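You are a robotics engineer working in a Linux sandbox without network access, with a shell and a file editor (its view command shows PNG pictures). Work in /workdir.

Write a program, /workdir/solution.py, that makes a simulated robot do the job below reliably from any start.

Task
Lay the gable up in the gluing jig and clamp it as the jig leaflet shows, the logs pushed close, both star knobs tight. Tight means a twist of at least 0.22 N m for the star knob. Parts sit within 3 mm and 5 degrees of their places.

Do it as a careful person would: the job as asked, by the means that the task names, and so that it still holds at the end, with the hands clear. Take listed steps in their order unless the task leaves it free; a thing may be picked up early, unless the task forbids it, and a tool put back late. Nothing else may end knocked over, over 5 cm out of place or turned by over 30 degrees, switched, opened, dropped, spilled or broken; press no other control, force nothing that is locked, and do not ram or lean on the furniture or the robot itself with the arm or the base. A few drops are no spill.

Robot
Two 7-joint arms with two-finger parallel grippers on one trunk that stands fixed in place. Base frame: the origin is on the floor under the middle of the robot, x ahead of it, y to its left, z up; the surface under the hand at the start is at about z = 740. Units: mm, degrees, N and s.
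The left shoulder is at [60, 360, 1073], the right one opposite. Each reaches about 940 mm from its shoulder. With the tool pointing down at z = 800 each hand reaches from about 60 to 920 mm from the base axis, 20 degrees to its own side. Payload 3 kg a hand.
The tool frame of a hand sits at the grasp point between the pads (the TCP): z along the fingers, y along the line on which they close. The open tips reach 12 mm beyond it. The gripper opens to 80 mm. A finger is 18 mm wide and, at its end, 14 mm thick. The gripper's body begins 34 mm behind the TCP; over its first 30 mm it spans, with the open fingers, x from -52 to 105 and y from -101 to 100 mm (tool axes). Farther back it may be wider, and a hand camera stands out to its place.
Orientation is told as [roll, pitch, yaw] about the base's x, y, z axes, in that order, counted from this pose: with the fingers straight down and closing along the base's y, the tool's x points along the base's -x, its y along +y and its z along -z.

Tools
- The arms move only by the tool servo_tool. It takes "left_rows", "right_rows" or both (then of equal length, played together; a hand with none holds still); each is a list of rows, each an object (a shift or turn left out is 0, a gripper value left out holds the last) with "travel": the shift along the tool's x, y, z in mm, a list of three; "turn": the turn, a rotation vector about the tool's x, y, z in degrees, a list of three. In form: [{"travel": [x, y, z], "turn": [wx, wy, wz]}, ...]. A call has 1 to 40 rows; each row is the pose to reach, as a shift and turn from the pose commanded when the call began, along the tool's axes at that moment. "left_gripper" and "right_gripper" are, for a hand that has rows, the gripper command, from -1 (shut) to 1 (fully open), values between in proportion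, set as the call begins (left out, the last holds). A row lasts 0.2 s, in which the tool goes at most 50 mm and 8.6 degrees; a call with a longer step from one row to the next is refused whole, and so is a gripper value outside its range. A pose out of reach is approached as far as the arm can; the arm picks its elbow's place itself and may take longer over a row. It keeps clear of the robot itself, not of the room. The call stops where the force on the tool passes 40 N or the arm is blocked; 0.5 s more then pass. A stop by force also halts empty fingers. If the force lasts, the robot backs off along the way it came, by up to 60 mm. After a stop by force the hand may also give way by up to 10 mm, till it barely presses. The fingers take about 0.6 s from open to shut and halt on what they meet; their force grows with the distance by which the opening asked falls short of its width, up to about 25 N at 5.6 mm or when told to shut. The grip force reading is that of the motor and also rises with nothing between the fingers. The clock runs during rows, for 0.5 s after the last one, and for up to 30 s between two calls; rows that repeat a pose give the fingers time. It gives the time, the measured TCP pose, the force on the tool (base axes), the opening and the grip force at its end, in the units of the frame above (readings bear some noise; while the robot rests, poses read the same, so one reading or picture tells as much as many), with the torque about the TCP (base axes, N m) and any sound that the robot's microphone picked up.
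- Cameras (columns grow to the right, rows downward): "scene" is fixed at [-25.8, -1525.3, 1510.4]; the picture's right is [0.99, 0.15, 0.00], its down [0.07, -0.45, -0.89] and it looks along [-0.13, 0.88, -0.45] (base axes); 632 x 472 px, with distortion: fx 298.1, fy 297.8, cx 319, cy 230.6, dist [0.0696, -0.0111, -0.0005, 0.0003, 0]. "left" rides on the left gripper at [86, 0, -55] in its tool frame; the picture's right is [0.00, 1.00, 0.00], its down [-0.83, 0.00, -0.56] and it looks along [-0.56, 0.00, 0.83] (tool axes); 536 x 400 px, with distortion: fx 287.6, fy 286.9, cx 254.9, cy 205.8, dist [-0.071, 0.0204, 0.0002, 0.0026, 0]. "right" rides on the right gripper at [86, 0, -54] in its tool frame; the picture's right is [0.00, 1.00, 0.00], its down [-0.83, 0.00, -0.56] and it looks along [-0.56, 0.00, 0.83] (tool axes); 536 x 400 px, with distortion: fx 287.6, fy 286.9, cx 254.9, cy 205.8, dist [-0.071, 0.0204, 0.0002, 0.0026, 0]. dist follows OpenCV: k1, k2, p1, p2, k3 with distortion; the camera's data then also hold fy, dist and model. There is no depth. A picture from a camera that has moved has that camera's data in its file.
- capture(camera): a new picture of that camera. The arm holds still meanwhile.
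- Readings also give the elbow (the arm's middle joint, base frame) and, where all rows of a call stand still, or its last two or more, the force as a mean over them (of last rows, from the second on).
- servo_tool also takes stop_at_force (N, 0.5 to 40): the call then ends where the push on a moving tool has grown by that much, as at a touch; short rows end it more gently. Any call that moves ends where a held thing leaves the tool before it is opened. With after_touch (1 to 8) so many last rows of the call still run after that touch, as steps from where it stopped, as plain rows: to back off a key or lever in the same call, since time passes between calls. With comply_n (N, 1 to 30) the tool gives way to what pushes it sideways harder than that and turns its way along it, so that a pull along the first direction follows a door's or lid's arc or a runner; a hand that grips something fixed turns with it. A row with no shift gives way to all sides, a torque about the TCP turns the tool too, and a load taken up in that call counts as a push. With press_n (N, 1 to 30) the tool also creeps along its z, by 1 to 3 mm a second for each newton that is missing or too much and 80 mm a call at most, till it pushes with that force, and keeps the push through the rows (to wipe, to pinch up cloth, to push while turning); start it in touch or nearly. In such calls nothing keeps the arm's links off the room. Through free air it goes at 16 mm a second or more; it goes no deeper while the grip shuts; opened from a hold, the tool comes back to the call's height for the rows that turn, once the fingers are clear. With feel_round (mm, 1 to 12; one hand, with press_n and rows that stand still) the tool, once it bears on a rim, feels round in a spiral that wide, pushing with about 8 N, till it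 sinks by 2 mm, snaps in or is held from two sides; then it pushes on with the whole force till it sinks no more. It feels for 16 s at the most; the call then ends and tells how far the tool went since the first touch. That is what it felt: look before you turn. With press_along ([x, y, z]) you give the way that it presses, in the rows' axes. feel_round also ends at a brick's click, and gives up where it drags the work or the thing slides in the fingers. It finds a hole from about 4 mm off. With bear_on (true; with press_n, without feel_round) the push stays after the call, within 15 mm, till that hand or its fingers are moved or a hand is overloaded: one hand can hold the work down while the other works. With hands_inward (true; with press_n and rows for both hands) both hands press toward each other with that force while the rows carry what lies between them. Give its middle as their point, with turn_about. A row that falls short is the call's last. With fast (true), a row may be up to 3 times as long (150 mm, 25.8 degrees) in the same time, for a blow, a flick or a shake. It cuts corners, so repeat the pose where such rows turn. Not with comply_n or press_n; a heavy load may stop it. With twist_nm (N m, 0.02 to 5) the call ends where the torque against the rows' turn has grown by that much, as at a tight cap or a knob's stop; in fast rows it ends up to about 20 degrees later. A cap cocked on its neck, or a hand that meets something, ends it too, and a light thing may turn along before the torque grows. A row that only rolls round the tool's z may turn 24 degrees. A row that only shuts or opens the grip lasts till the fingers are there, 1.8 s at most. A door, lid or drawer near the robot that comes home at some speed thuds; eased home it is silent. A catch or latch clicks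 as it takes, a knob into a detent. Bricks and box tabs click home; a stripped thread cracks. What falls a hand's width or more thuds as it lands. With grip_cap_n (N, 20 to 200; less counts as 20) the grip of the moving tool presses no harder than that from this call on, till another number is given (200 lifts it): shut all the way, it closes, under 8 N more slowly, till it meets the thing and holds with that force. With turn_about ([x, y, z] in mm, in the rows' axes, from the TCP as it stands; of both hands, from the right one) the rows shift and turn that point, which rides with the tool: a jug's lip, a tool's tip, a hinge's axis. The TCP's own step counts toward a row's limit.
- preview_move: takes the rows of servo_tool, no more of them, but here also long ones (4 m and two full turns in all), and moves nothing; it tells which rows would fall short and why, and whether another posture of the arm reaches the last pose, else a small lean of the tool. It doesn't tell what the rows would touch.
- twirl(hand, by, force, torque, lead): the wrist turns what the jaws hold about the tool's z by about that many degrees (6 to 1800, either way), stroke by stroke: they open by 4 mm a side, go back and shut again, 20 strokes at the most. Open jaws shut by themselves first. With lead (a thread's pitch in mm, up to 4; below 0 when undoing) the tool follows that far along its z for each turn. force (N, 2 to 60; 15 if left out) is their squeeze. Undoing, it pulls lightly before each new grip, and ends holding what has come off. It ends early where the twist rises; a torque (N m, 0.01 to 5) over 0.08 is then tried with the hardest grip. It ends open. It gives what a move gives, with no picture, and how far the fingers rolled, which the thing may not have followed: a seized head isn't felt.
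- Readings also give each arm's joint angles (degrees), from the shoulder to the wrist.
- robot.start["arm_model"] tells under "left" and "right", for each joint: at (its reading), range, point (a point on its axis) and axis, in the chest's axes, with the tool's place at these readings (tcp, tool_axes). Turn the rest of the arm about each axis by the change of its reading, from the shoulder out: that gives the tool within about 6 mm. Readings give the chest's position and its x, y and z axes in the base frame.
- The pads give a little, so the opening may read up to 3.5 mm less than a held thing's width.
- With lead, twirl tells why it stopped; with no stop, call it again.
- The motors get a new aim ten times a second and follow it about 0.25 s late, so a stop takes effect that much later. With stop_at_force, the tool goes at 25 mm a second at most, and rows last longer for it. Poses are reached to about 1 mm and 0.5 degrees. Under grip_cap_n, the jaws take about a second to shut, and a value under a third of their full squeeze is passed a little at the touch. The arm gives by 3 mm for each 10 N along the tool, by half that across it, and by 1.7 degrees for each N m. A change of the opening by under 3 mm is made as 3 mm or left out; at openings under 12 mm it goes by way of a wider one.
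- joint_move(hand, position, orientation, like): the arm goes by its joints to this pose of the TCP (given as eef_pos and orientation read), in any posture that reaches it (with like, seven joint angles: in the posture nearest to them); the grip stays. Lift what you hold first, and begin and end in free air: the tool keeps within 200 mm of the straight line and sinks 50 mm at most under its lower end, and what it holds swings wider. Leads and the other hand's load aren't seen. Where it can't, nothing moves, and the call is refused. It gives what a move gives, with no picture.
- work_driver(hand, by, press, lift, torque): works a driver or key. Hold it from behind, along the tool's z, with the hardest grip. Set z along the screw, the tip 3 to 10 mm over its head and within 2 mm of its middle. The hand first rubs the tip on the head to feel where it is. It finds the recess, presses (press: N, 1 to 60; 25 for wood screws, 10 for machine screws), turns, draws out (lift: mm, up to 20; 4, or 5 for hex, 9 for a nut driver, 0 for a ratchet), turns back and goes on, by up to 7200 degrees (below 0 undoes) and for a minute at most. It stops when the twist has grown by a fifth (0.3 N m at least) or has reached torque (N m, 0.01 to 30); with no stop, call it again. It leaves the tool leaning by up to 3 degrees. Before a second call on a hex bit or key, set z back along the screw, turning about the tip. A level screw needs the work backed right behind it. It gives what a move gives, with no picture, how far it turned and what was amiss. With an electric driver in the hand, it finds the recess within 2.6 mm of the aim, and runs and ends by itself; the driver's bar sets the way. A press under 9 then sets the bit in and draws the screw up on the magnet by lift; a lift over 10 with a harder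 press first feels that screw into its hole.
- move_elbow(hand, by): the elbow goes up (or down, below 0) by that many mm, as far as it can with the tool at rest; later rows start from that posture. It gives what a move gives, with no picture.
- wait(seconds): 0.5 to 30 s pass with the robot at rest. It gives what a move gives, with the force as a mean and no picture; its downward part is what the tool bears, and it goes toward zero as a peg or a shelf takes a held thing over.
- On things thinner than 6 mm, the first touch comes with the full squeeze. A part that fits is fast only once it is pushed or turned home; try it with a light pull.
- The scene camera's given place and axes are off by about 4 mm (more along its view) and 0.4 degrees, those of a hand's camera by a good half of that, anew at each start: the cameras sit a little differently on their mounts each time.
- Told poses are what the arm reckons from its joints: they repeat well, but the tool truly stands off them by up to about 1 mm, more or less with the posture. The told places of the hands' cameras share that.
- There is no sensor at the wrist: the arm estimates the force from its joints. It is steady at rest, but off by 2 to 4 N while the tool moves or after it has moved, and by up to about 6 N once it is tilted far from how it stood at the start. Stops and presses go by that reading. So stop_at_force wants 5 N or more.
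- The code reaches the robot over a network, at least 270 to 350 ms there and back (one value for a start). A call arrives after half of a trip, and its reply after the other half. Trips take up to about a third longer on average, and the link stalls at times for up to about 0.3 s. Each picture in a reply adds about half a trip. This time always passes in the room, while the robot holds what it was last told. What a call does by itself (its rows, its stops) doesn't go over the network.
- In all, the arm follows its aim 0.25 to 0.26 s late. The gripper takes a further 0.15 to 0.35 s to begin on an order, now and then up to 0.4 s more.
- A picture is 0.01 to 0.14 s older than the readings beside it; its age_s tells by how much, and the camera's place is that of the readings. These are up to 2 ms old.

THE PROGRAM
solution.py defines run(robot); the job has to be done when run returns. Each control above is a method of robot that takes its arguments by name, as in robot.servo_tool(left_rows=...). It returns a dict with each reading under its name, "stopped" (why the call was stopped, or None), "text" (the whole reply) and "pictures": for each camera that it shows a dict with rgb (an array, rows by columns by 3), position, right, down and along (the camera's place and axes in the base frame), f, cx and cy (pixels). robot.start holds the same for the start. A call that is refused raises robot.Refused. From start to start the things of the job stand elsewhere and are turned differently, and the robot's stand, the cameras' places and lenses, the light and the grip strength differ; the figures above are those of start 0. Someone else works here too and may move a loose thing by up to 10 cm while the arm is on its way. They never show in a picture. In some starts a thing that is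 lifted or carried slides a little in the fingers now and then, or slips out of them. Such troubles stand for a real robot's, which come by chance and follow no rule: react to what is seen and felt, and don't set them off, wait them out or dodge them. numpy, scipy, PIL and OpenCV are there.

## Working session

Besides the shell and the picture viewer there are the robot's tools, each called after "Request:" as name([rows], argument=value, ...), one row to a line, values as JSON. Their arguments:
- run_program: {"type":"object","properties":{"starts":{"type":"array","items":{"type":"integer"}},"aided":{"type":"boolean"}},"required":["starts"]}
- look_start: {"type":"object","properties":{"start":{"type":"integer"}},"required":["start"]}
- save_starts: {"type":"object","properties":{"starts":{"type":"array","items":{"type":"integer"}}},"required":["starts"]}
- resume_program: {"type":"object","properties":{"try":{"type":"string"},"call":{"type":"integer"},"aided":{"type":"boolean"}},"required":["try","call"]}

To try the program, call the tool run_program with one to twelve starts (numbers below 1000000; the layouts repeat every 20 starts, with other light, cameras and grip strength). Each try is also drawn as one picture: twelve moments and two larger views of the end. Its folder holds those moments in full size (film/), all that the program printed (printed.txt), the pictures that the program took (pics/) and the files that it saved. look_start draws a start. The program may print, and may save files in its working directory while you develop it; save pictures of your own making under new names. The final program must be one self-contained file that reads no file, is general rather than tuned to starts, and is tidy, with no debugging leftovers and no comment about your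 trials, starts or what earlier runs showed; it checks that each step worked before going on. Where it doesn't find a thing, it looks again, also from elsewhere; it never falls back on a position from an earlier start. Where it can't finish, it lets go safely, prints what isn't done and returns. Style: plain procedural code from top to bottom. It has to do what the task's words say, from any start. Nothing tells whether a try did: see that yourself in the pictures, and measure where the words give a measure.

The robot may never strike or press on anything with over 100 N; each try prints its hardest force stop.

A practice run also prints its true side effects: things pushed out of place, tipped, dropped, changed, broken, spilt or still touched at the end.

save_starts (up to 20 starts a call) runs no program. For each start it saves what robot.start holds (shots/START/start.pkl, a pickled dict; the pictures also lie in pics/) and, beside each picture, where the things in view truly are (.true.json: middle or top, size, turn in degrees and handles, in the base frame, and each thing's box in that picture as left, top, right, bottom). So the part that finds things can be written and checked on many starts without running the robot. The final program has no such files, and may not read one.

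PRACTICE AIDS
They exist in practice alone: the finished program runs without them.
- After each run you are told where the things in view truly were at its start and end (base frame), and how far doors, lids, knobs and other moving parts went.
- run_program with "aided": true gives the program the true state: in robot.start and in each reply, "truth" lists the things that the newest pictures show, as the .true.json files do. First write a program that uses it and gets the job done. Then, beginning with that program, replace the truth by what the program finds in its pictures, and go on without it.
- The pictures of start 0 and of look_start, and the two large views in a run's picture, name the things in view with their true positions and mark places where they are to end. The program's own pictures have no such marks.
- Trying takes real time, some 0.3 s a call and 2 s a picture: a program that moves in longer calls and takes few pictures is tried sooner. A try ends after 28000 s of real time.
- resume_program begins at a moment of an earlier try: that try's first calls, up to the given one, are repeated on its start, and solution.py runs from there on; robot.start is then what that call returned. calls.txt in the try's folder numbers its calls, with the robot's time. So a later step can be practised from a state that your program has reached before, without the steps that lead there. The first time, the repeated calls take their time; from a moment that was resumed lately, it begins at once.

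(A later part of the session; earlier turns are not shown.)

Request:
run_program(starts=[338,340,341,342,343,344,345,346,347,348,349])

```text
start 338: the program ran to its end; ended at 896 s after 256 calls; force stops 0; side effects: none; picture: runs/046_start338/film.png
truly, at the start (base frame, mm): eaves mitered log middle [617.0, 323.0, 756.0], turned -91.0 degrees; lower mitered log middle [480.0, 381.0, 756.0], turned 83.0 degrees; upper mitered log middle [670.0, 278.0, 756.0], turned 95.0 degrees; peak mitered log middle [532.0, 373.0, 756.0], turned 92.0 degrees; heel spacer middle [521.0, -377.0, 756.0], turned 129.0 degrees; clamping bar middle [490.0, -265.0, 755.0], turned -90.0 degrees; thick washer middle [620.0, -195.0, 758.0], turned -90.0 degrees; heel spacer middle [627.0, -439.0, 752.0], turned 84.0 degrees; clamping bar middle [550.0, -265.0, 755.0], turned -90.0 degrees; thick washer middle [620.0, -265.0, 758.0], turned -90.0 degrees; star knob middle [671.0, -380.0, 759.0], turned -76.0 degrees; star knob middle [668.0, -270.0, 759.0], turned 4.0 degrees; clamp board middle [600.0, -285.0, 751.0], turned -90.0 degrees; gluing jig middle [620.0, 20.0, 771.0], turned -90.0 degrees; gable stock board middle [592.0, 328.0, 744.0], turned -91.0 degrees; bed leaflet middle [889.0, -400.0, 873.0], turned -90.0 degrees
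truly, at the end (base frame, mm): eaves mitered log middle [559.0, 20.0, 768.0], turned -90.0 degrees; lower mitered log middle [579.0, 20.0, 768.0], turned -90.0 degrees; upper mitered log middle [598.0, 20.0, 768.0], turned -90.0 degrees; peak mitered log middle [618.0, 20.0, 768.0], turned -90.0 degrees; clamping bar middle [627.0, 55.0, 781.0], turned 0.0 degrees; thick washer middle [653.0, -16.0, 789.0], turned -75.0 degrees; clamping bar middle [627.0, -15.0, 781.0], turned 0.0 degrees; star knob middle [653.0, 55.0, 801.0], turned -82.0 degrees; star knob middle [653.0, -15.0, 801.0], turned -16.0 degrees
The gable is laid up and clamped.

start 340: the program ran to its end; ended at 1059 s after 295 calls; force stops 0; side effects: none; picture: runs/046_start340/film.png
truly, at the start (base frame, mm): eaves mitered log middle [625.0, 321.0, 756.0], turned -90.0 degrees; lower mitered log middle [462.0, 302.0, 756.0], turned -70.0 degrees; upper mitered log middle [690.0, 313.0, 756.0], turned -90.0 degrees; peak mitered log middle [560.0, 403.0, 756.0], turned -118.0 degrees; heel spacer middle [523.0, -412.0, 756.0], turned -54.0 degrees; clamping bar middle [439.0, -377.0, 751.0], turned 92.0 degrees; thick washer middle [610.0, -201.0, 758.0], turned -88.0 degrees; heel spacer middle [437.0, -265.0, 753.0], turned 2.0 degrees; clamping bar middle [530.0, -264.0, 755.0], turned 91.0 degrees; thick washer middle [613.0, -271.0, 758.0], turned -88.0 degrees; star knob middle [758.0, -267.0, 753.0], turned 166.0 degrees; star knob middle [673.0, -414.0, 759.0], turned 39.0 degrees; clamp board middle [594.0, -292.0, 751.0], turned -88.0 degrees; gable stock board middle [600.0, 325.0, 744.0], turned -90.0 degrees; gluing jig middle [620.0, 20.0,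 771.0], turned -90.0 degrees; bed leaflet middle [889.0, -400.0, 873.0], turned -90.0 degrees
truly, at the end (base frame, mm): eaves mitered log middle [560.0, 20.0, 768.0], turned -90.0 degrees; lower mitered log middle [579.0, 20.0, 768.0], turned -90.0 degrees; upper mitered log middle [599.0, 20.0, 768.0], turned -90.0 degrees; peak mitered log middle [618.0, 20.0, 768.0], turned -90.0 degrees; heel spacer middle [695.0, 55.0, 768.0], turned -23.0 degrees; clamping bar middle [627.0, -14.0, 781.0], turned 0.0 degrees; thick washer middle [653.0, -15.0, 789.0], turned -75.0 degrees; heel spacer middle [696.0, -15.0, 768.0], turned -101.0 degrees; clamping bar middle [628.0, 55.0, 781.0], turned 0.0 degrees; thick washer middle [653.0, 55.0, 789.0], turned -73.0 degrees; star knob middle [654.0, -15.0, 801.0], turned 107.0 degrees; star knob middle [654.0, 55.0, 801.0], turned 33.0 degrees
Setback: the knob is no longer where it was
The gable is laid up and clamped.

start 341: the program ran to its end; ended at 948 s after 273 calls; force stops 0; side effects: none; picture: runs/046_start341/film.png
truly, at the start (base frame, mm): eaves mitered log middle [625.0, 271.0, 756.0], turned -90.0 degrees; lower mitered log middle [495.0, 287.0, 756.0], turned -90.0 degrees; upper mitered log middle [677.0, 238.0, 756.0], turned 95.0 degrees; peak mitered log middle [553.0, 385.0, 756.0], turned -103.0 degrees; heel spacer middle [726.0, -426.0, 756.0], turned 158.0 degrees; clamping bar middle [480.0, -421.0, 755.0], turned 89.0 degrees; thick washer middle [620.0, -245.0, 758.0], turned -90.0 degrees; heel spacer middle [724.0, -472.0, 756.0], turned -155.0 degrees; clamping bar middle [550.0, -315.0, 755.0], turned -90.0 degrees; thick washer middle [620.0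, -315.0, 758.0], turned -90.0 degrees; star knob middle [527.0, -474.0, 759.0], turned -92.0 degrees; star knob middle [762.0, -373.0, 751.0], turned -83.0 degrees; clamp board middle [600.0, -335.0, 751.0], turned -90.0 degrees; gable stock board middle [600.0, 275.0, 744.0], turned -90.0 degrees; gluing jig middle [620.0, -30.0, 771.0], turned -90.0 degrees; jig leaflet middle [875.0, -4.0, 873.0], turned -92.0 degrees
truly, at the end (base frame, mm): eaves mitered log middle [559.0, -30.0, 768.0], turned -90.0 degrees; lower mitered log middle [579.0, -30.0, 768.0], turned -90.0 degrees; upper mitered log middle [598.0, -30.0, 768.0], turned -90.0 degrees; peak mitered log middle [618.0, -30.0, 768.0], turned -90.0 degrees; clamping bar middle [627.0, 5.0, 781.0], turned 0.0 degrees; thick washer middle [654.0, -65.0, 789.0], turned -91.0 degrees; clamping bar middle [627.0, -65.0, 781.0], turned 0.0 degrees; star knob middle [653.0, 5.0, 801.0], turned -84.0 degrees; star knob middle [653.0, -65.0, 801.0], turned -144.0 degrees
truly, parts that move: gift box left front ear turns from 90 (shut) to 0 (open) degrees: -0 at the start, -0 to -0 on the way, -0 at the end; gift box inner wall turns from 90 (shut) to 0 (open) degrees: -0 at the start, -0 to -0 on the way, -0 at the end
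Setback: the eaves log slipped out of the fingers
The gable is laid up and clamped.

start 342: the program ran to its end; ended at 949 s after 266 calls; force stops 0; side effects: none; picture: runs/046_start342/film.png
truly, at the start (base frame, mm): eaves mitered log middle [525.0, 371.0, 756.0], turned -90.0 degrees; lower mitered log middle [380.0, 452.0, 756.0], turned 92.0 degrees; upper mitered log middle [590.0, 363.0, 756.0], turned -90.0 degrees; peak mitered log middle [461.0, 397.0, 756.0], turned 113.0 degrees; heel spacer middle [415.0, -374.0, 756.0], turned -105.0 degrees; clamping bar middle [356.0, -298.0, 755.0], turned -103.0 degrees; thick washer middle [520.0, -145.0, 758.0], turned -90.0 degrees; heel spacer middle [568.0, -329.0, 756.0], turned -37.0 degrees; clamping bar middle [450.0, -215.0, 755.0], turned -90.0 degrees; thick washer middle [520.0, -215.0, 758.0], turned -90.0 degrees; star knob middle [631.0, -195.0, 759.0], turned -45.0 degrees; star knob middle [365.0, -158.0, 759.0], turned 166.0 degrees; gluing jig middle [520.0, 70.0, 771.0], turned -90.0 degrees; gable stock board middle [500.0, 375.0, 744.0], turned -90.0 degrees; clamp board middle [500.0, -235.0, 751.0], turned -90.0 degrees; jig leaflet middle [780.0, 202.0, 873.0], turned -91.0 degrees
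truly, at the end (base frame, mm): eaves mitered log middle [459.0, 70.0, 768.0], turned -90.0 degrees; lower mitered log middle [479.0, 70.0, 768.0], turned -90.0 degrees; upper mitered log middle [498.0, 70.0, 768.0], turned -90.0 degrees; peak mitered log middle [518.0, 70.0, 768.0], turned -90.0 degrees; heel spacer middle [595.0, 105.0, 768.0], turned -75.0 degrees; clamping bar middle [527.0, 34.0, 781.0], turned 1.0 degrees; thick washer middle [553.0, 34.0, 789.0], turned -34.0 degrees; heel spacer middle [595.0, 35.0, 768.0], turned -15.0 degrees; clamping bar middle [527.0, 105.0, 781.0], turned -1.0 degrees; star knob middle [553.0, 105.0, 801.0], turned -74.0 degrees; star knob middle [553.0, 35.0, 801.0], turned 126.0 degrees
Setback: the upper log is no longer where it was
The gable is laid up and clamped.

start 343: the program ran to its end; ended at 946 s after 271 calls; force stops 0; side effects: none; picture: runs/046_start343/film.png
truly, at the start (base frame, mm): eaves mitered log middle [649.0, 256.0, 756.0], turned -90.0 degrees; lower mitered log middle [510.0, 228.0, 756.0], turned 106.0 degrees; upper mitered log middle [713.0, 272.0, 756.0], turned -89.0 degrees; peak mitered log middle [582.0, 285.0, 756.0], turned -89.0 degrees; heel spacer middle [541.0, -447.0, 756.0], turned 147.0 degrees; clamping bar middle [540.0, -315.0, 755.0], turned -90.0 degrees; thick washer middle [670.0, -245.0, 758.0], turned -90.0 degrees; heel spacer middle [652.0, -493.0, 747.0], turned -110.0 degrees; clamping bar middle [600.0, -315.0, 755.0], turned -90.0 degrees; thick washer middle [670.0, -315.0, 758.0], turned -90.0 degrees; star knob middle [763.0, -309.0, 759.0], turned 72.0 degrees; star knob middle [816.0, -426.0, 753.0], turned 115.0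 degrees; gable stock board middle [622.0, 282.0, 744.0], turned -89.0 degrees; clamp board middle [650.0, -335.0, 751.0], turned -90.0 degrees; gluing jig middle [670.0, -30.0, 771.0], turned -90.0 degrees; bed leaflet middle [939.0, -450.0, 873.0], turned -90.0 degrees
truly, at the end (base frame, mm): eaves mitered log middle [610.0, -30.0, 768.0], turned -90.0 degrees; lower mitered log middle [629.0, -31.0, 768.0], turned -90.0 degrees; upper mitered log middle [649.0, -30.0, 768.0], turned -90.0 degrees; peak mitered log middle [668.0, -31.0, 768.0], turned -90.0 degrees; clamping bar middle [678.0, 4.0, 781.0], turned 0.0 degrees; thick washer middle [704.0, -66.0, 789.0], turned -90.0 degrees; clamping bar middle [677.0, -66.0, 781.0], turned 0.0 degrees; star knob middle [704.0, 4.0, 801.0], turned 63.0 degrees; star knob middle [704.0, -65.0, 801.0], turned 62.0 degrees
truly, parts that move: gift box left side turns from 90 (shut) to 0 (open) degrees: 0 at the start, 0 to 0 on the way, 0 at the end; gift box left back ear turns from 90 (shut) to 0 (open) degrees: 0 at the start, 0 to 0 on the way, 0 at the end; gift box left lid wing turns from 90 (shut) to 0 (open) degrees: 0 at the start, 0 to 0 on the way, 0 at the end; gift box lid flap turns from 90 (shut) to 0 (open) degrees: 0 at the start, 0 to 0 on the way, 0 at the end; gift box left front ear turns from 90 (shut) to 0 (open) degrees: -0 at the start, -0 to -0 on the way, -0 at the end; gift box inner wall turns from 90 (shut) to 0 (open) degrees: -0 at the start, -0 to -0 on the way, -0 at the end
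The gable is laid up and clamped.

start 344: the program ran to its end; ended at 1119 s after 326 calls; force stops 0; side effects: none; picture: runs/046_start344/film.png
truly, at the start (base frame, mm): eaves mitered log middle [625.0, 421.0, 756.0], turned -90.0 degrees; lower mitered log middle [434.0, 364.0, 752.0], turned 100.0 degrees; upper mitered log middle [690.0, 413.0, 756.0], turned -90.0 degrees; peak mitered log middle [531.0, 474.0, 756.0], turned 86.0 degrees; heel spacer middle [641.0, -261.0, 756.0], turned 81.0 degrees; clamping bar middle [454.0, -239.0, 753.0], turned -71.0 degrees; thick washer middle [634.0, -97.0, 758.0], turned -90.0 degrees; heel spacer middle [702.0, -314.0, 756.0], turned -154.0 degrees; clamping bar middle [570.0, -247.0, 755.0], turned -96.0 degrees; thick washer middle [634.0, -167.0, 758.0], turned -90.0 degrees; star knob middle [754.0, -180.0, 759.0], turned -97.0 degrees; star knob middle [712.0, -113.0, 759.0], turned 144.0 degrees; clamp board middle [614.0, -187.0, 751.0], turned -90.0 degrees; gable stock board middle [600.0, 425.0, 744.0], turned -90.0 degrees; bed leaflet middle [889.0, -300.0, 873.0], turned -90.0 degrees; gluing jig middle [620.0, 120.0, 771.0], turned -90.0 degrees
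truly, at the end (base frame, mm): eaves mitered log middle [557.0, 120.0, 768.0], turned -90.0 degrees; lower mitered log middle [576.0, 120.0, 768.0], turned -90.0 degrees; upper mitered log middle [596.0, 120.0, 768.0], turned -90.0 degrees; peak mitered log middle [615.0, 120.0, 768.0], turned -90.0 degrees; heel spacer middle [692.0, 155.0, 768.0], turned 111.0 degrees; clamping bar middle [625.0, 155.0, 781.0], turned 1.0 degrees; thick washer middle [650.0, 155.0, 789.0], turned -74.0 degrees; heel spacer middle [693.0, 86.0, 768.0], turned -125.0 degrees; clamping bar middle [625.0, 85.0, 781.0], turned 1.0 degrees; star knob middle [651.0, 85.0, 801.0], turned -121.0 degrees; star knob middle [650.0, 155.0, 801.0], turned 104.0 degrees
Setback: the left arm did not get there
The gable is laid up and clamped.

start 345: the program ran to its end; ended at 970 s after 277 calls; force stops 0; side effects: none; picture: runs/046_start345/film.png
truly, at the start (base frame, mm): eaves mitered log middle [475.0, 371.0, 756.0], turned -90.0 degrees; lower mitered log middle [314.0, 327.0, 756.0], turned 131.0 degrees; upper mitered log middle [553.0, 314.0, 756.0], turned 90.0 degrees; peak mitered log middle [322.0, 456.0, 756.0], turned -178.0 degrees; heel spacer middle [519.0, -266.0, 756.0], turned -52.0 degrees; clamping bar middle [304.0, -157.0, 755.0], turned 117.0 degrees; thick washer middle [470.0, -145.0, 758.0], turned -90.0 degrees; heel spacer middle [290.0, -288.0, 752.0], turned 99.0 degrees; clamping bar middle [400.0, -215.0, 755.0], turned -90.0 degrees; thick washer middle [470.0, -215.0, 758.0], turned -90.0 degrees; star knob middle [592.0, -283.0, 759.0], turned -70.0 degrees; star knob middle [516.0, -348.0, 759.0], turned 1.0 degrees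; gable stock board middle [450.0, 375.0, 744.0], turned -90.0 degrees; gluing jig middle [470.0, 70.0, 771.0], turned -90.0 degrees; clamp board middle [450.0, -235.0, 751.0], turned -90.0 degrees; jig leaflet middle [724.0, 128.0, 873.0], turned -92.0 degrees
truly, at the end (base frame, mm): eaves mitered log middle [410.0, 70.0, 768.0], turned -90.0 degrees; lower mitered log middle [429.0, 70.0, 768.0], turned -90.0 degrees; upper mitered log middle [449.0, 70.0, 768.0], turned -90.0 degrees; peak mitered log middle [468.0, 69.0, 768.0], turned -90.0 degrees; heel spacer middle [545.0, 104.0, 768.0], turned -21.0 degrees; clamping bar middle [477.0, 35.0, 781.0], turned -1.0 degrees; thick washer middle [503.0, 35.0, 789.0], turned -90.0 degrees; heel spacer middle [545.0, 34.0, 768.0], turned 41.0 degrees; clamping bar middle [477.0, 104.0, 781.0], turned 0.0 degrees; star knob middle [504.0, 34.0, 801.0], turned -89.0 degrees; star knob middle [504.0, 104.0, 801.0], turned 9.0 degrees
Setback: the eaves log is no longer where it was
The gable is laid up and clamped.

start 346: the program ran to its end; ended at 967 s after 284 calls; force stops 0; side effects: none; picture: runs/046_start346/film.png
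truly, at the start (base frame, mm): eaves mitered log middle [475.0, 421.0, 756.0], turned -90.0 degrees; lower mitered log middle [345.0, 437.0, 756.0], turned -90.0 degrees; upper mitered log middle [540.0, 413.0, 756.0], turned -90.0 degrees; peak mitered log middle [437.0, 526.0, 756.0], turned -84.0 degrees; heel spacer middle [456.0, -277.0, 756.0], turned -3.0 degrees; clamping bar middle [318.0, -210.0, 755.0], turned 121.0 degrees; thick washer middle [482.0, -104.0, 758.0], turned -89.0 degrees; heel spacer middle [386.0, -331.0, 756.0], turned 161.0 degrees; clamping bar middle [414.0, -176.0, 755.0], turned -89.0 degrees; thick washer middle [484.0, -174.0, 758.0], turned -89.0 degrees; star knob middle [568.0, -299.0, 759.0], turned 92.0 degrees; star knob middle [549.0, -189.0, 759.0], turned 99.0 degrees; gable stock board middle [450.0, 425.0, 744.0], turned -90.0 degrees; gluing jig middle [470.0, 120.0, 771.0], turned -90.0 degrees; clamp board middle [464.0, -195.0, 751.0], turned -89.0 degrees; jig leaflet middle [735.0, 170.0, 873.0], turned -90.0 degrees
truly, at the end (base frame, mm): eaves mitered log middle [410.0, 121.0, 768.0], turned -90.0 degrees; lower mitered log middle [430.0, 120.0, 768.0], turned -90.0 degrees; upper mitered log middle [449.0, 120.0, 768.0], turned -90.0 degrees; peak mitered log middle [469.0, 120.0, 768.0], turned -90.0 degrees; heel spacer middle [546.0, 154.0, 768.0], turned 32.0 degrees; clamping bar middle [477.0, 85.0, 781.0], turned 0.0 degrees; thick washer middle [504.0, 85.0, 789.0], turned -75.0 degrees; heel spacer middle [546.0, 85.0, 768.0], turned -168.0 degrees; clamping bar middle [477.0, 155.0, 781.0], turned 0.0 degrees; star knob middle [504.0, 155.0, 801.0], turned 94.0 degrees; star knob middle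 [504.0, 85.0, 801.0], turned 74.0 degrees
Setback: the peak log slipped out of the fingers
Setback: the lower log is no longer where it was
The gable is laid up and clamped.

start 347: the program ran to its end; ended at 870 s after 245 calls; force stops 0; side effects: none; picture: runs/046_start347/film.png
truly, at the start (base frame, mm): eaves mitered log middle [558.0, 322.0, 756.0], turned -89.0 degrees; lower mitered log middle [427.0, 336.0, 756.0], turned -89.0 degrees; upper mitered log middle [623.0, 315.0, 756.0], turned -89.0 degrees; peak mitered log middle [489.0, 402.0, 756.0], turned -112.0 degrees; clamping bar middle [635.0, -429.0, 755.0], turned -78.0 degrees; thick washer middle [570.0, -195.0, 758.0], turned -90.0 degrees; heel spacer middle [509.0, -478.0, 747.0], turned -146.0 degrees; clamping bar middle [407.0, -327.0, 755.0], turned 58.0 degrees; thick washer middle [570.0, -265.0, 758.0], turned -90.0 degrees; star knob middle [514.0, -371.0, 759.0], turned 149.0 degrees; star knob middle [668.0, -229.0, 759.0], turned -112.0 degrees; clamp board middle [550.0, -285.0, 751.0], turned -90.0 degrees; gable stock board middle [532.0, 326.0, 744.0], turned -89.0 degrees; gluing jig middle [570.0, 20.0, 771.0], turned -90.0 degrees; bed leaflet middle [839.0, -400.0, 873.0], turned -90.0 degrees; jig leaflet middle [835.0, 70.0, 873.0], turned -90.0 degrees
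truly, at the end (base frame, mm): eaves mitered log middle [509.0, 20.0, 768.0], turned -90.0 degrees; lower mitered log middle [529.0, 20.0, 768.0], turned -90.0 degrees; upper mitered log middle [548.0, 20.0, 768.0], turned -90.0 degrees; peak mitered log middle [568.0, 20.0, 768.0], turned -90.0 degrees; clamping bar middle [578.0, -15.0, 781.0], turned 0.0 degrees; thick washer middle [603.0, -15.0, 789.0], turned -74.0 degrees; clamping bar middle [578.0, 54.0, 781.0], turned 0.0 degrees; star knob middle [603.0, 55.0, 801.0], turned 133.0 degrees; star knob middle [603.0, -15.0, 801.0], turned -141.0 degrees
The gable is laid up and clamped.

start 348: the program ran to its end; ended at 190 s after 86 calls; force stops 0; side effects: none; picture: runs/046_start348/film.png
truly, at the start (base frame, mm): eaves mitered log middle [475.0, 271.0, 756.0], turned -90.0 degrees; upper mitered log middle [540.0, 263.0, 756.0], turned -90.0 degrees; peak mitered log middle [410.0, 279.0, 756.0], turned -90.0 degrees; heel spacer middle [416.0, -351.0, 756.0], turned -92.0 degrees; clamping bar middle [303.0, -405.0, 755.0], turned -87.0 degrees; thick washer middle [449.0, -243.0, 758.0], turned -92.0 degrees; heel spacer middle [553.0, -343.0, 756.0], turned 68.0 degrees; clamping bar middle [477.0, -447.0, 755.0], turned 146.0 degrees; thick washer middle [447.0, -313.0, 758.0], turned -92.0 degrees; star knob middle [537.0, -263.0, 759.0], turned 161.0 degrees; star knob middle [493.0, -326.0, 759.0], turned -86.0 degrees; gable stock board middle [450.0, 275.0, 744.0], turned -90.0 degrees; gluing jig middle [470.0, -30.0, 771.0], turned -90.0 degrees; clamp board middle [426.0, -332.0, 751.0], turned -92.0 degrees; jig leaflet middle [725.0, 71.0, 873.0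], turned -90.0 degrees; bed leaflet middle [739.0, -450.0, 873.0], turned -90.0 degrees
truly, at the end (base frame, mm): eaves mitered log middle [475.0, 271.0, 756.0], turned -90.0 degrees; lower mitered log middle [308.0, 348.0, 756.0], turned -114.0 degrees; upper mitered log middle [449.0, -30.0, 768.0], turned -90.0 degrees; peak mitered log middle [469.0, -30.0, 768.0], turned -90.0 degrees; heel spacer middle [416.0, -351.0, 756.0], turned -92.0 degrees; clamping bar middle [303.0, -405.0, 755.0], turned -87.0 degrees; thick washer middle [449.0, -243.0, 758.0], turned -92.0 degrees; heel spacer middle [553.0, -343.0, 756.0], turned 68.0 degrees; clamping bar middle [477.0, -447.0, 755.0], turned 146.0 degrees; star knob middle [537.0, -263.0, 759.0], turned 161.0 degrees; star knob middle [493.0, -326.0, 759.0], turned -86.0 degrees
Setback: the right hand was stopped on its way: stopped in row 30 (right hand): the arm was blocked (forearm on the other arm); the comman
Setback: the right hand was stopped on its way: stopped in row 4 (left hand): the arm was blocked (arm near the other arm); the commanded 
Setback: the right hand was stopped on its way: stopped in row 4 (left hand): the arm was blocked (arm near the other arm); the commanded 
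Setback: the right hand was stopped on its way: stopped in row 4 (left hand): the arm was blocked (upper arm on the other arm); the comman
Setback: the right hand was stopped on its way: stopped in row 4 (left hand): the arm was blocked (arm near the other arm); the commanded 
Setback: the right hand was stopped on its way: stopped in row 4 (left hand): the arm was blocked (upper arm on the other arm); the comman
Setback: the right hand was stopped on its way: stopped in row 4 (left hand): the arm was blocked (upper arm on the other arm); the comman
Setback: the right hand was stopped on its way: stopped in row 4 (left hand): the arm was blocked (upper arm on the other arm); the comman
Setback: the right hand was stopped on its way: stopped in row 4 (left hand): the arm was blocked (upper arm on the other arm); the comman
Setback: the right hand was stopped on its way: stopped in row 4 (left hand): the arm was blocked (arm near the other arm); the commanded 
Setback: the right hand was stopped on its way: stopped in row 4 (left hand): the arm was blocked (arm near the other arm); the commanded 
Setback: the right hand was stopped on its way: stopped in row 4 (left hand): the arm was blocked (arm near the other arm); the commanded 
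Setback: the right hand was stopped on its way: stopped in row 4 (left hand): the arm was blocked (arm near the other arm); the commanded 
Setback: the right hand was stopped on its way: stopped in row 4 (left hand): the arm was blocked (upper arm on the other arm); the comman
Not done: lower log, eaves log, spacer, spacer, bar, bar, washer, washer, knob, knob

start 349: the program ran to its end; ended at 1184 s after 343 calls; force stops 0; side effects: none; picture: runs/046_start349/film.png
truly, at the start (base frame, mm): eaves mitered log middle [625.0, 371.0, 756.0], turned -90.0 degrees; lower mitered log middle [484.0, 417.0, 756.0], turned -61.0 degrees; upper mitered log middle [690.0, 363.0, 756.0], turned -90.0 degrees; peak mitered log middle [560.0, 379.0, 756.0], turned -90.0 degrees; heel spacer middle [722.0, -287.0, 756.0], turned -45.0 degrees; clamping bar middle [480.0, -214.0, 755.0], turned -94.0 degrees; thick washer middle [615.0, -153.0, 758.0], turned -94.0 degrees; clamping bar middle [532.0, -198.0, 755.0], turned -104.0 degrees; thick washer middle [610.0, -223.0, 758.0], turned -94.0 degrees; star knob middle [603.0, -368.0, 759.0], turned 168.0 degrees; star knob middle [682.0, -382.0, 759.0], turned -128.0 degrees; clamp board middle [589.0, -241.0, 751.0], turned -94.0 degrees; gable stock board middle [600.0, 375.0, 744.0], turned -90.0 degrees; bed leaflet middle [889.0, -350.0, 873.0], turned -90.0 degrees; gluing jig middle [620.0, 70.0, 771.0], turned -90.0 degrees; jig leaflet middle [875.0, 108.0, 873.0], turned -89.0 degrees
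truly, at the end (base frame, mm): eaves mitered log middle [559.0, 69.0, 768.0], turned -90.0 degrees; lower mitered log middle [579.0, 69.0, 768.0], turned -90.0 degrees; upper mitered log middle [598.0, 70.0, 768.0], turned -90.0 degrees; peak mitered log middle [618.0, 70.0, 768.0], turned -90.0 degrees; heel spacer middle [695.0, 35.0, 768.0], turned -26.0 degrees; clamping bar middle [627.0, 35.0, 781.0], turned 0.0 degrees; thick washer middle [653.0, 34.0, 789.0], turned -103.0 degrees; heel spacer middle [695.0, 105.0, 768.0], turned 44.0 degrees; clamping bar middle [627.0, 104.0, 781.0], turned 0.0 degrees; thick washer middle [653.0, 104.0, 789.0], turned -76.0 degrees; star knob middle [653.0, 35.0, 801.0], turned -179.0 degrees; star knob middle [653.0, 105.0, 801.0], turned -129.0 degrees
truly, parts that move: gift box left side turns from 90 (shut) to 0 (open) degrees: 0 at the start, 0 to 0 on the way, 0 at the end; gift box left back ear turns from 90 (shut) to 0 (open) degrees: 0 at the start, 0 to 0 on the way, 0 at the end; gift box left lid wing turns from 90 (shut) to 0 (open) degrees: 0 at the start, 0 to 0 on the way, 0 at the end; gift box left front ear turns from 90 (shut) to 0 (open) degrees: -0 at the start, -0 to -0 on the way, -0 at the end
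Setback: the lower log slipped out of the fingers
Setback: the washer slipped out of the fingers
The gable is laid up and clamped.
```

```bash
cd /workdir; ls; ls src dev; wc -l src/*; md5sum solution.py; cat runs/046_start348/printed.txt; cat runs/046_start348/calls.txt | cut -c1-200
```

```text
dev
pics
runs
shots
solution.py
src
src_v1
src_v2
src_v3
src_v4
src_v5
src_v6
src_v6_final
start0
truth_all.txt
dev:
a0.txt
a1.txt
base.py
build.py
calls.py
cam.py
debug.py
ed.py
final_036.py
final_v6.py
final_v7.py
final_v8.py
hard.txt
hard23.txt
held
inhand.pkl
jc.py
knobfeat.txt
last.py
lib.py
m043.png
m044.png
m045.png
m303.png
m309.png
m338a.png
m338b.png
mk_held.py
mk_resume.py
mkset.py
montage.py
mot.py
mounts.pkl
o.png
pv.py
r_023.txt
r_023_before.txt
r_all.txt
r_base_hard.txt
r_new.txt
r_new2.txt
r_old016.txt
reg.sh
set
set_found0.pkl
set_found1.pkl
spot0.pkl
spot1.pkl
t1.py
t2.py
t3.py
t_bare.py
t_cal.py
t_chk.py
t_chk2.py
t_col.py
t_find.py
t_held.py
t_held2.py
t_hyp.py
t_jig.py
t_k.py
t_lab.py
t_lab2.py
t_last.py
t_leaf.py
t_ls.py
t_m.py
t_moved.py
t_parts.py
t_plan.py
t_plan2.py
t_post.py
t_prev.py
t_see.py
t_set.py
t_shape.py
t_slid.py
t_slip.py
t_spot.py
t_wash.py
t_way.py
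t_why.py
t_x.py
x_drop.py
x_jam.py
x_prev.py
x_resume.py
x_short.py
x_tip.py
x_two.py
x_unw.py

src:
00_head.py
10_geometry.py
20_shapes.py
30_fit.py
40_find.py
50_plan.py
60_move.py
70_steps.py
80_run.py
   61 src/00_head.py
  130 src/10_geometry.py
   19 src/20_shapes.py
  182 src/30_fit.py
  309 src/40_find.py
  225 src/50_plan.py
  139 src/60_move.py
  432 src/70_steps.py
   94 src/80_run.py
 1591 total
e1b431aaeb20e979abf9e4d352d98159  solution.py
Setback: the right hand was stopped on its way: stopped in row 30 (right hand): the arm was blocked (forearm on the other arm); the comman
Setback: the right hand was stopped on its way: stopped in row 4 (left hand): the arm was blocked (arm near the other arm); the commanded 
Setback: the right hand was stopped on its way: stopped in row 4 (left hand): the arm was blocked (arm near the other arm); the commanded 
Setback: the right hand was stopped on its way: stopped in row 4 (left hand): the arm was blocked (upper arm on the other arm); the comman
Setback: the right hand was stopped on its way: stopped in row 4 (left hand): the arm was blocked (arm near the other arm); the commanded 
Setback: the right hand was stopped on its way: stopped in row 4 (left hand): the arm was blocked (upper arm on the other arm); the comman
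Setback: the right hand was stopped on its way: stopped in row 4 (left hand): the arm was blocked (upper arm on the other arm); the comman
Setback: the right hand was stopped on its way: stopped in row 4 (left hand): the arm was blocked (upper arm on the other arm); the comman
Setback: the right hand was stopped on its way: stopped in row 4 (left hand): the arm was blocked (upper arm on the other arm); the comman
Setback: the right hand was stopped on its way: stopped in row 4 (left hand): the arm was blocked (arm near the other arm); the commanded 
Setback: the right hand was stopped on its way: stopped in row 4 (left hand): the arm was blocked (arm near the other arm); the commanded 
Setback: the right hand was stopped on its way: stopped in row 4 (left hand): the arm was blocked (arm near the other arm); the commanded 
Setback: the right hand was stopped on its way: stopped in row 4 (left hand): the arm was blocked (arm near the other arm); the commanded 
Setback: the right hand was stopped on its way: stopped in row 4 (left hand): the arm was blocked (upper arm on the other arm); the comman
Not done: lower log, eaves log, spacer, spacer, bar, bar, washer, washer, knob, knob
1 3.9 s servo_tool
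2 6.0 s servo_tool
3 6.3 s capture
4 10.1 s servo_tool
5 10.3 s capture
6 13.0 s servo_tool
7 13.3 s capture
8 15.6 s servo_tool
9 15.9 s capture
10 20.0 s servo_tool
11 20.3 s capture
12 24.4 s servo_tool
13 24.7 s capture
14 32.2 s servo_tool
15 36.8 s servo_tool
16 37.1 s capture
17 39.6 s servo_tool
18 39.9 s capture
19 42.4 s servo_tool
20 42.6 s capture
21 46.8 s servo_tool
22 47.0 s capture
23 51.2 s servo_tool
24 51.4 s capture
25 58.7 s servo_tool
26 59.0 s capture
27 61.3 s servo_tool
28 61.5 s capture
29 63.9 s servo_tool
30 64.2 s capture
31 66.5 s servo_tool
32 66.8 s capture
33 78.1 s servo_tool
34 78.4 s capture
35 80.5 s servo_tool
36 83.5 s servo_tool
37 84.9 s servo_tool
38 86.5 s servo_tool
39 89.6 s servo_tool
40 89.9 s capture
41 92.1 s servo_tool
42 94.7 s servo_tool
43 96.0 s servo_tool
44 97.4 s servo_tool
45 98.8 s servo_tool
46 99.9 s servo_tool
47 101.7 s servo_tool
48 105.9 s servo_tool
49 107.6 s servo_tool
50 111.6 s servo_tool
51 111.9 s capture
52 117.2 s servo_tool
53 117.5 s capture
54 119.8 s servo_tool
55 122.8 s servo_tool
56 124.3 s servo_tool
57 125.9 s servo_tool
58 128.9 s servo_tool
59 129.1 s capture
60 131.4 s servo_tool
61 133.9 s servo_tool
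62 135.8 s servo_tool
63 137.2 s servo_tool
64 139.1 s servo_tool
65 140.2 s servo_tool
66 142.0 s servo_tool
67 146.2 s servo_tool
68 147.9 s servo_tool
69 151.9 s servo_tool
70 152.2 s capture
71 158.1 s servo_tool
72 165.2 s servo_tool
73 166.6 s servo_tool
74 168.0 s servo_tool
75 169.4 s servo_tool
76 170.8 s servo_tool
77 172.2 s servo_tool
78 173.6 s servo_tool
79 175.0 s servo_tool
80 176.4 s servo_tool
81 177.8 s servo_tool
82 179.2 s servo_tool
83 180.6 s servo_tool
84 182.0 s servo_tool
85 183.4 s servo_tool
86 190.2 s servo_tool
```

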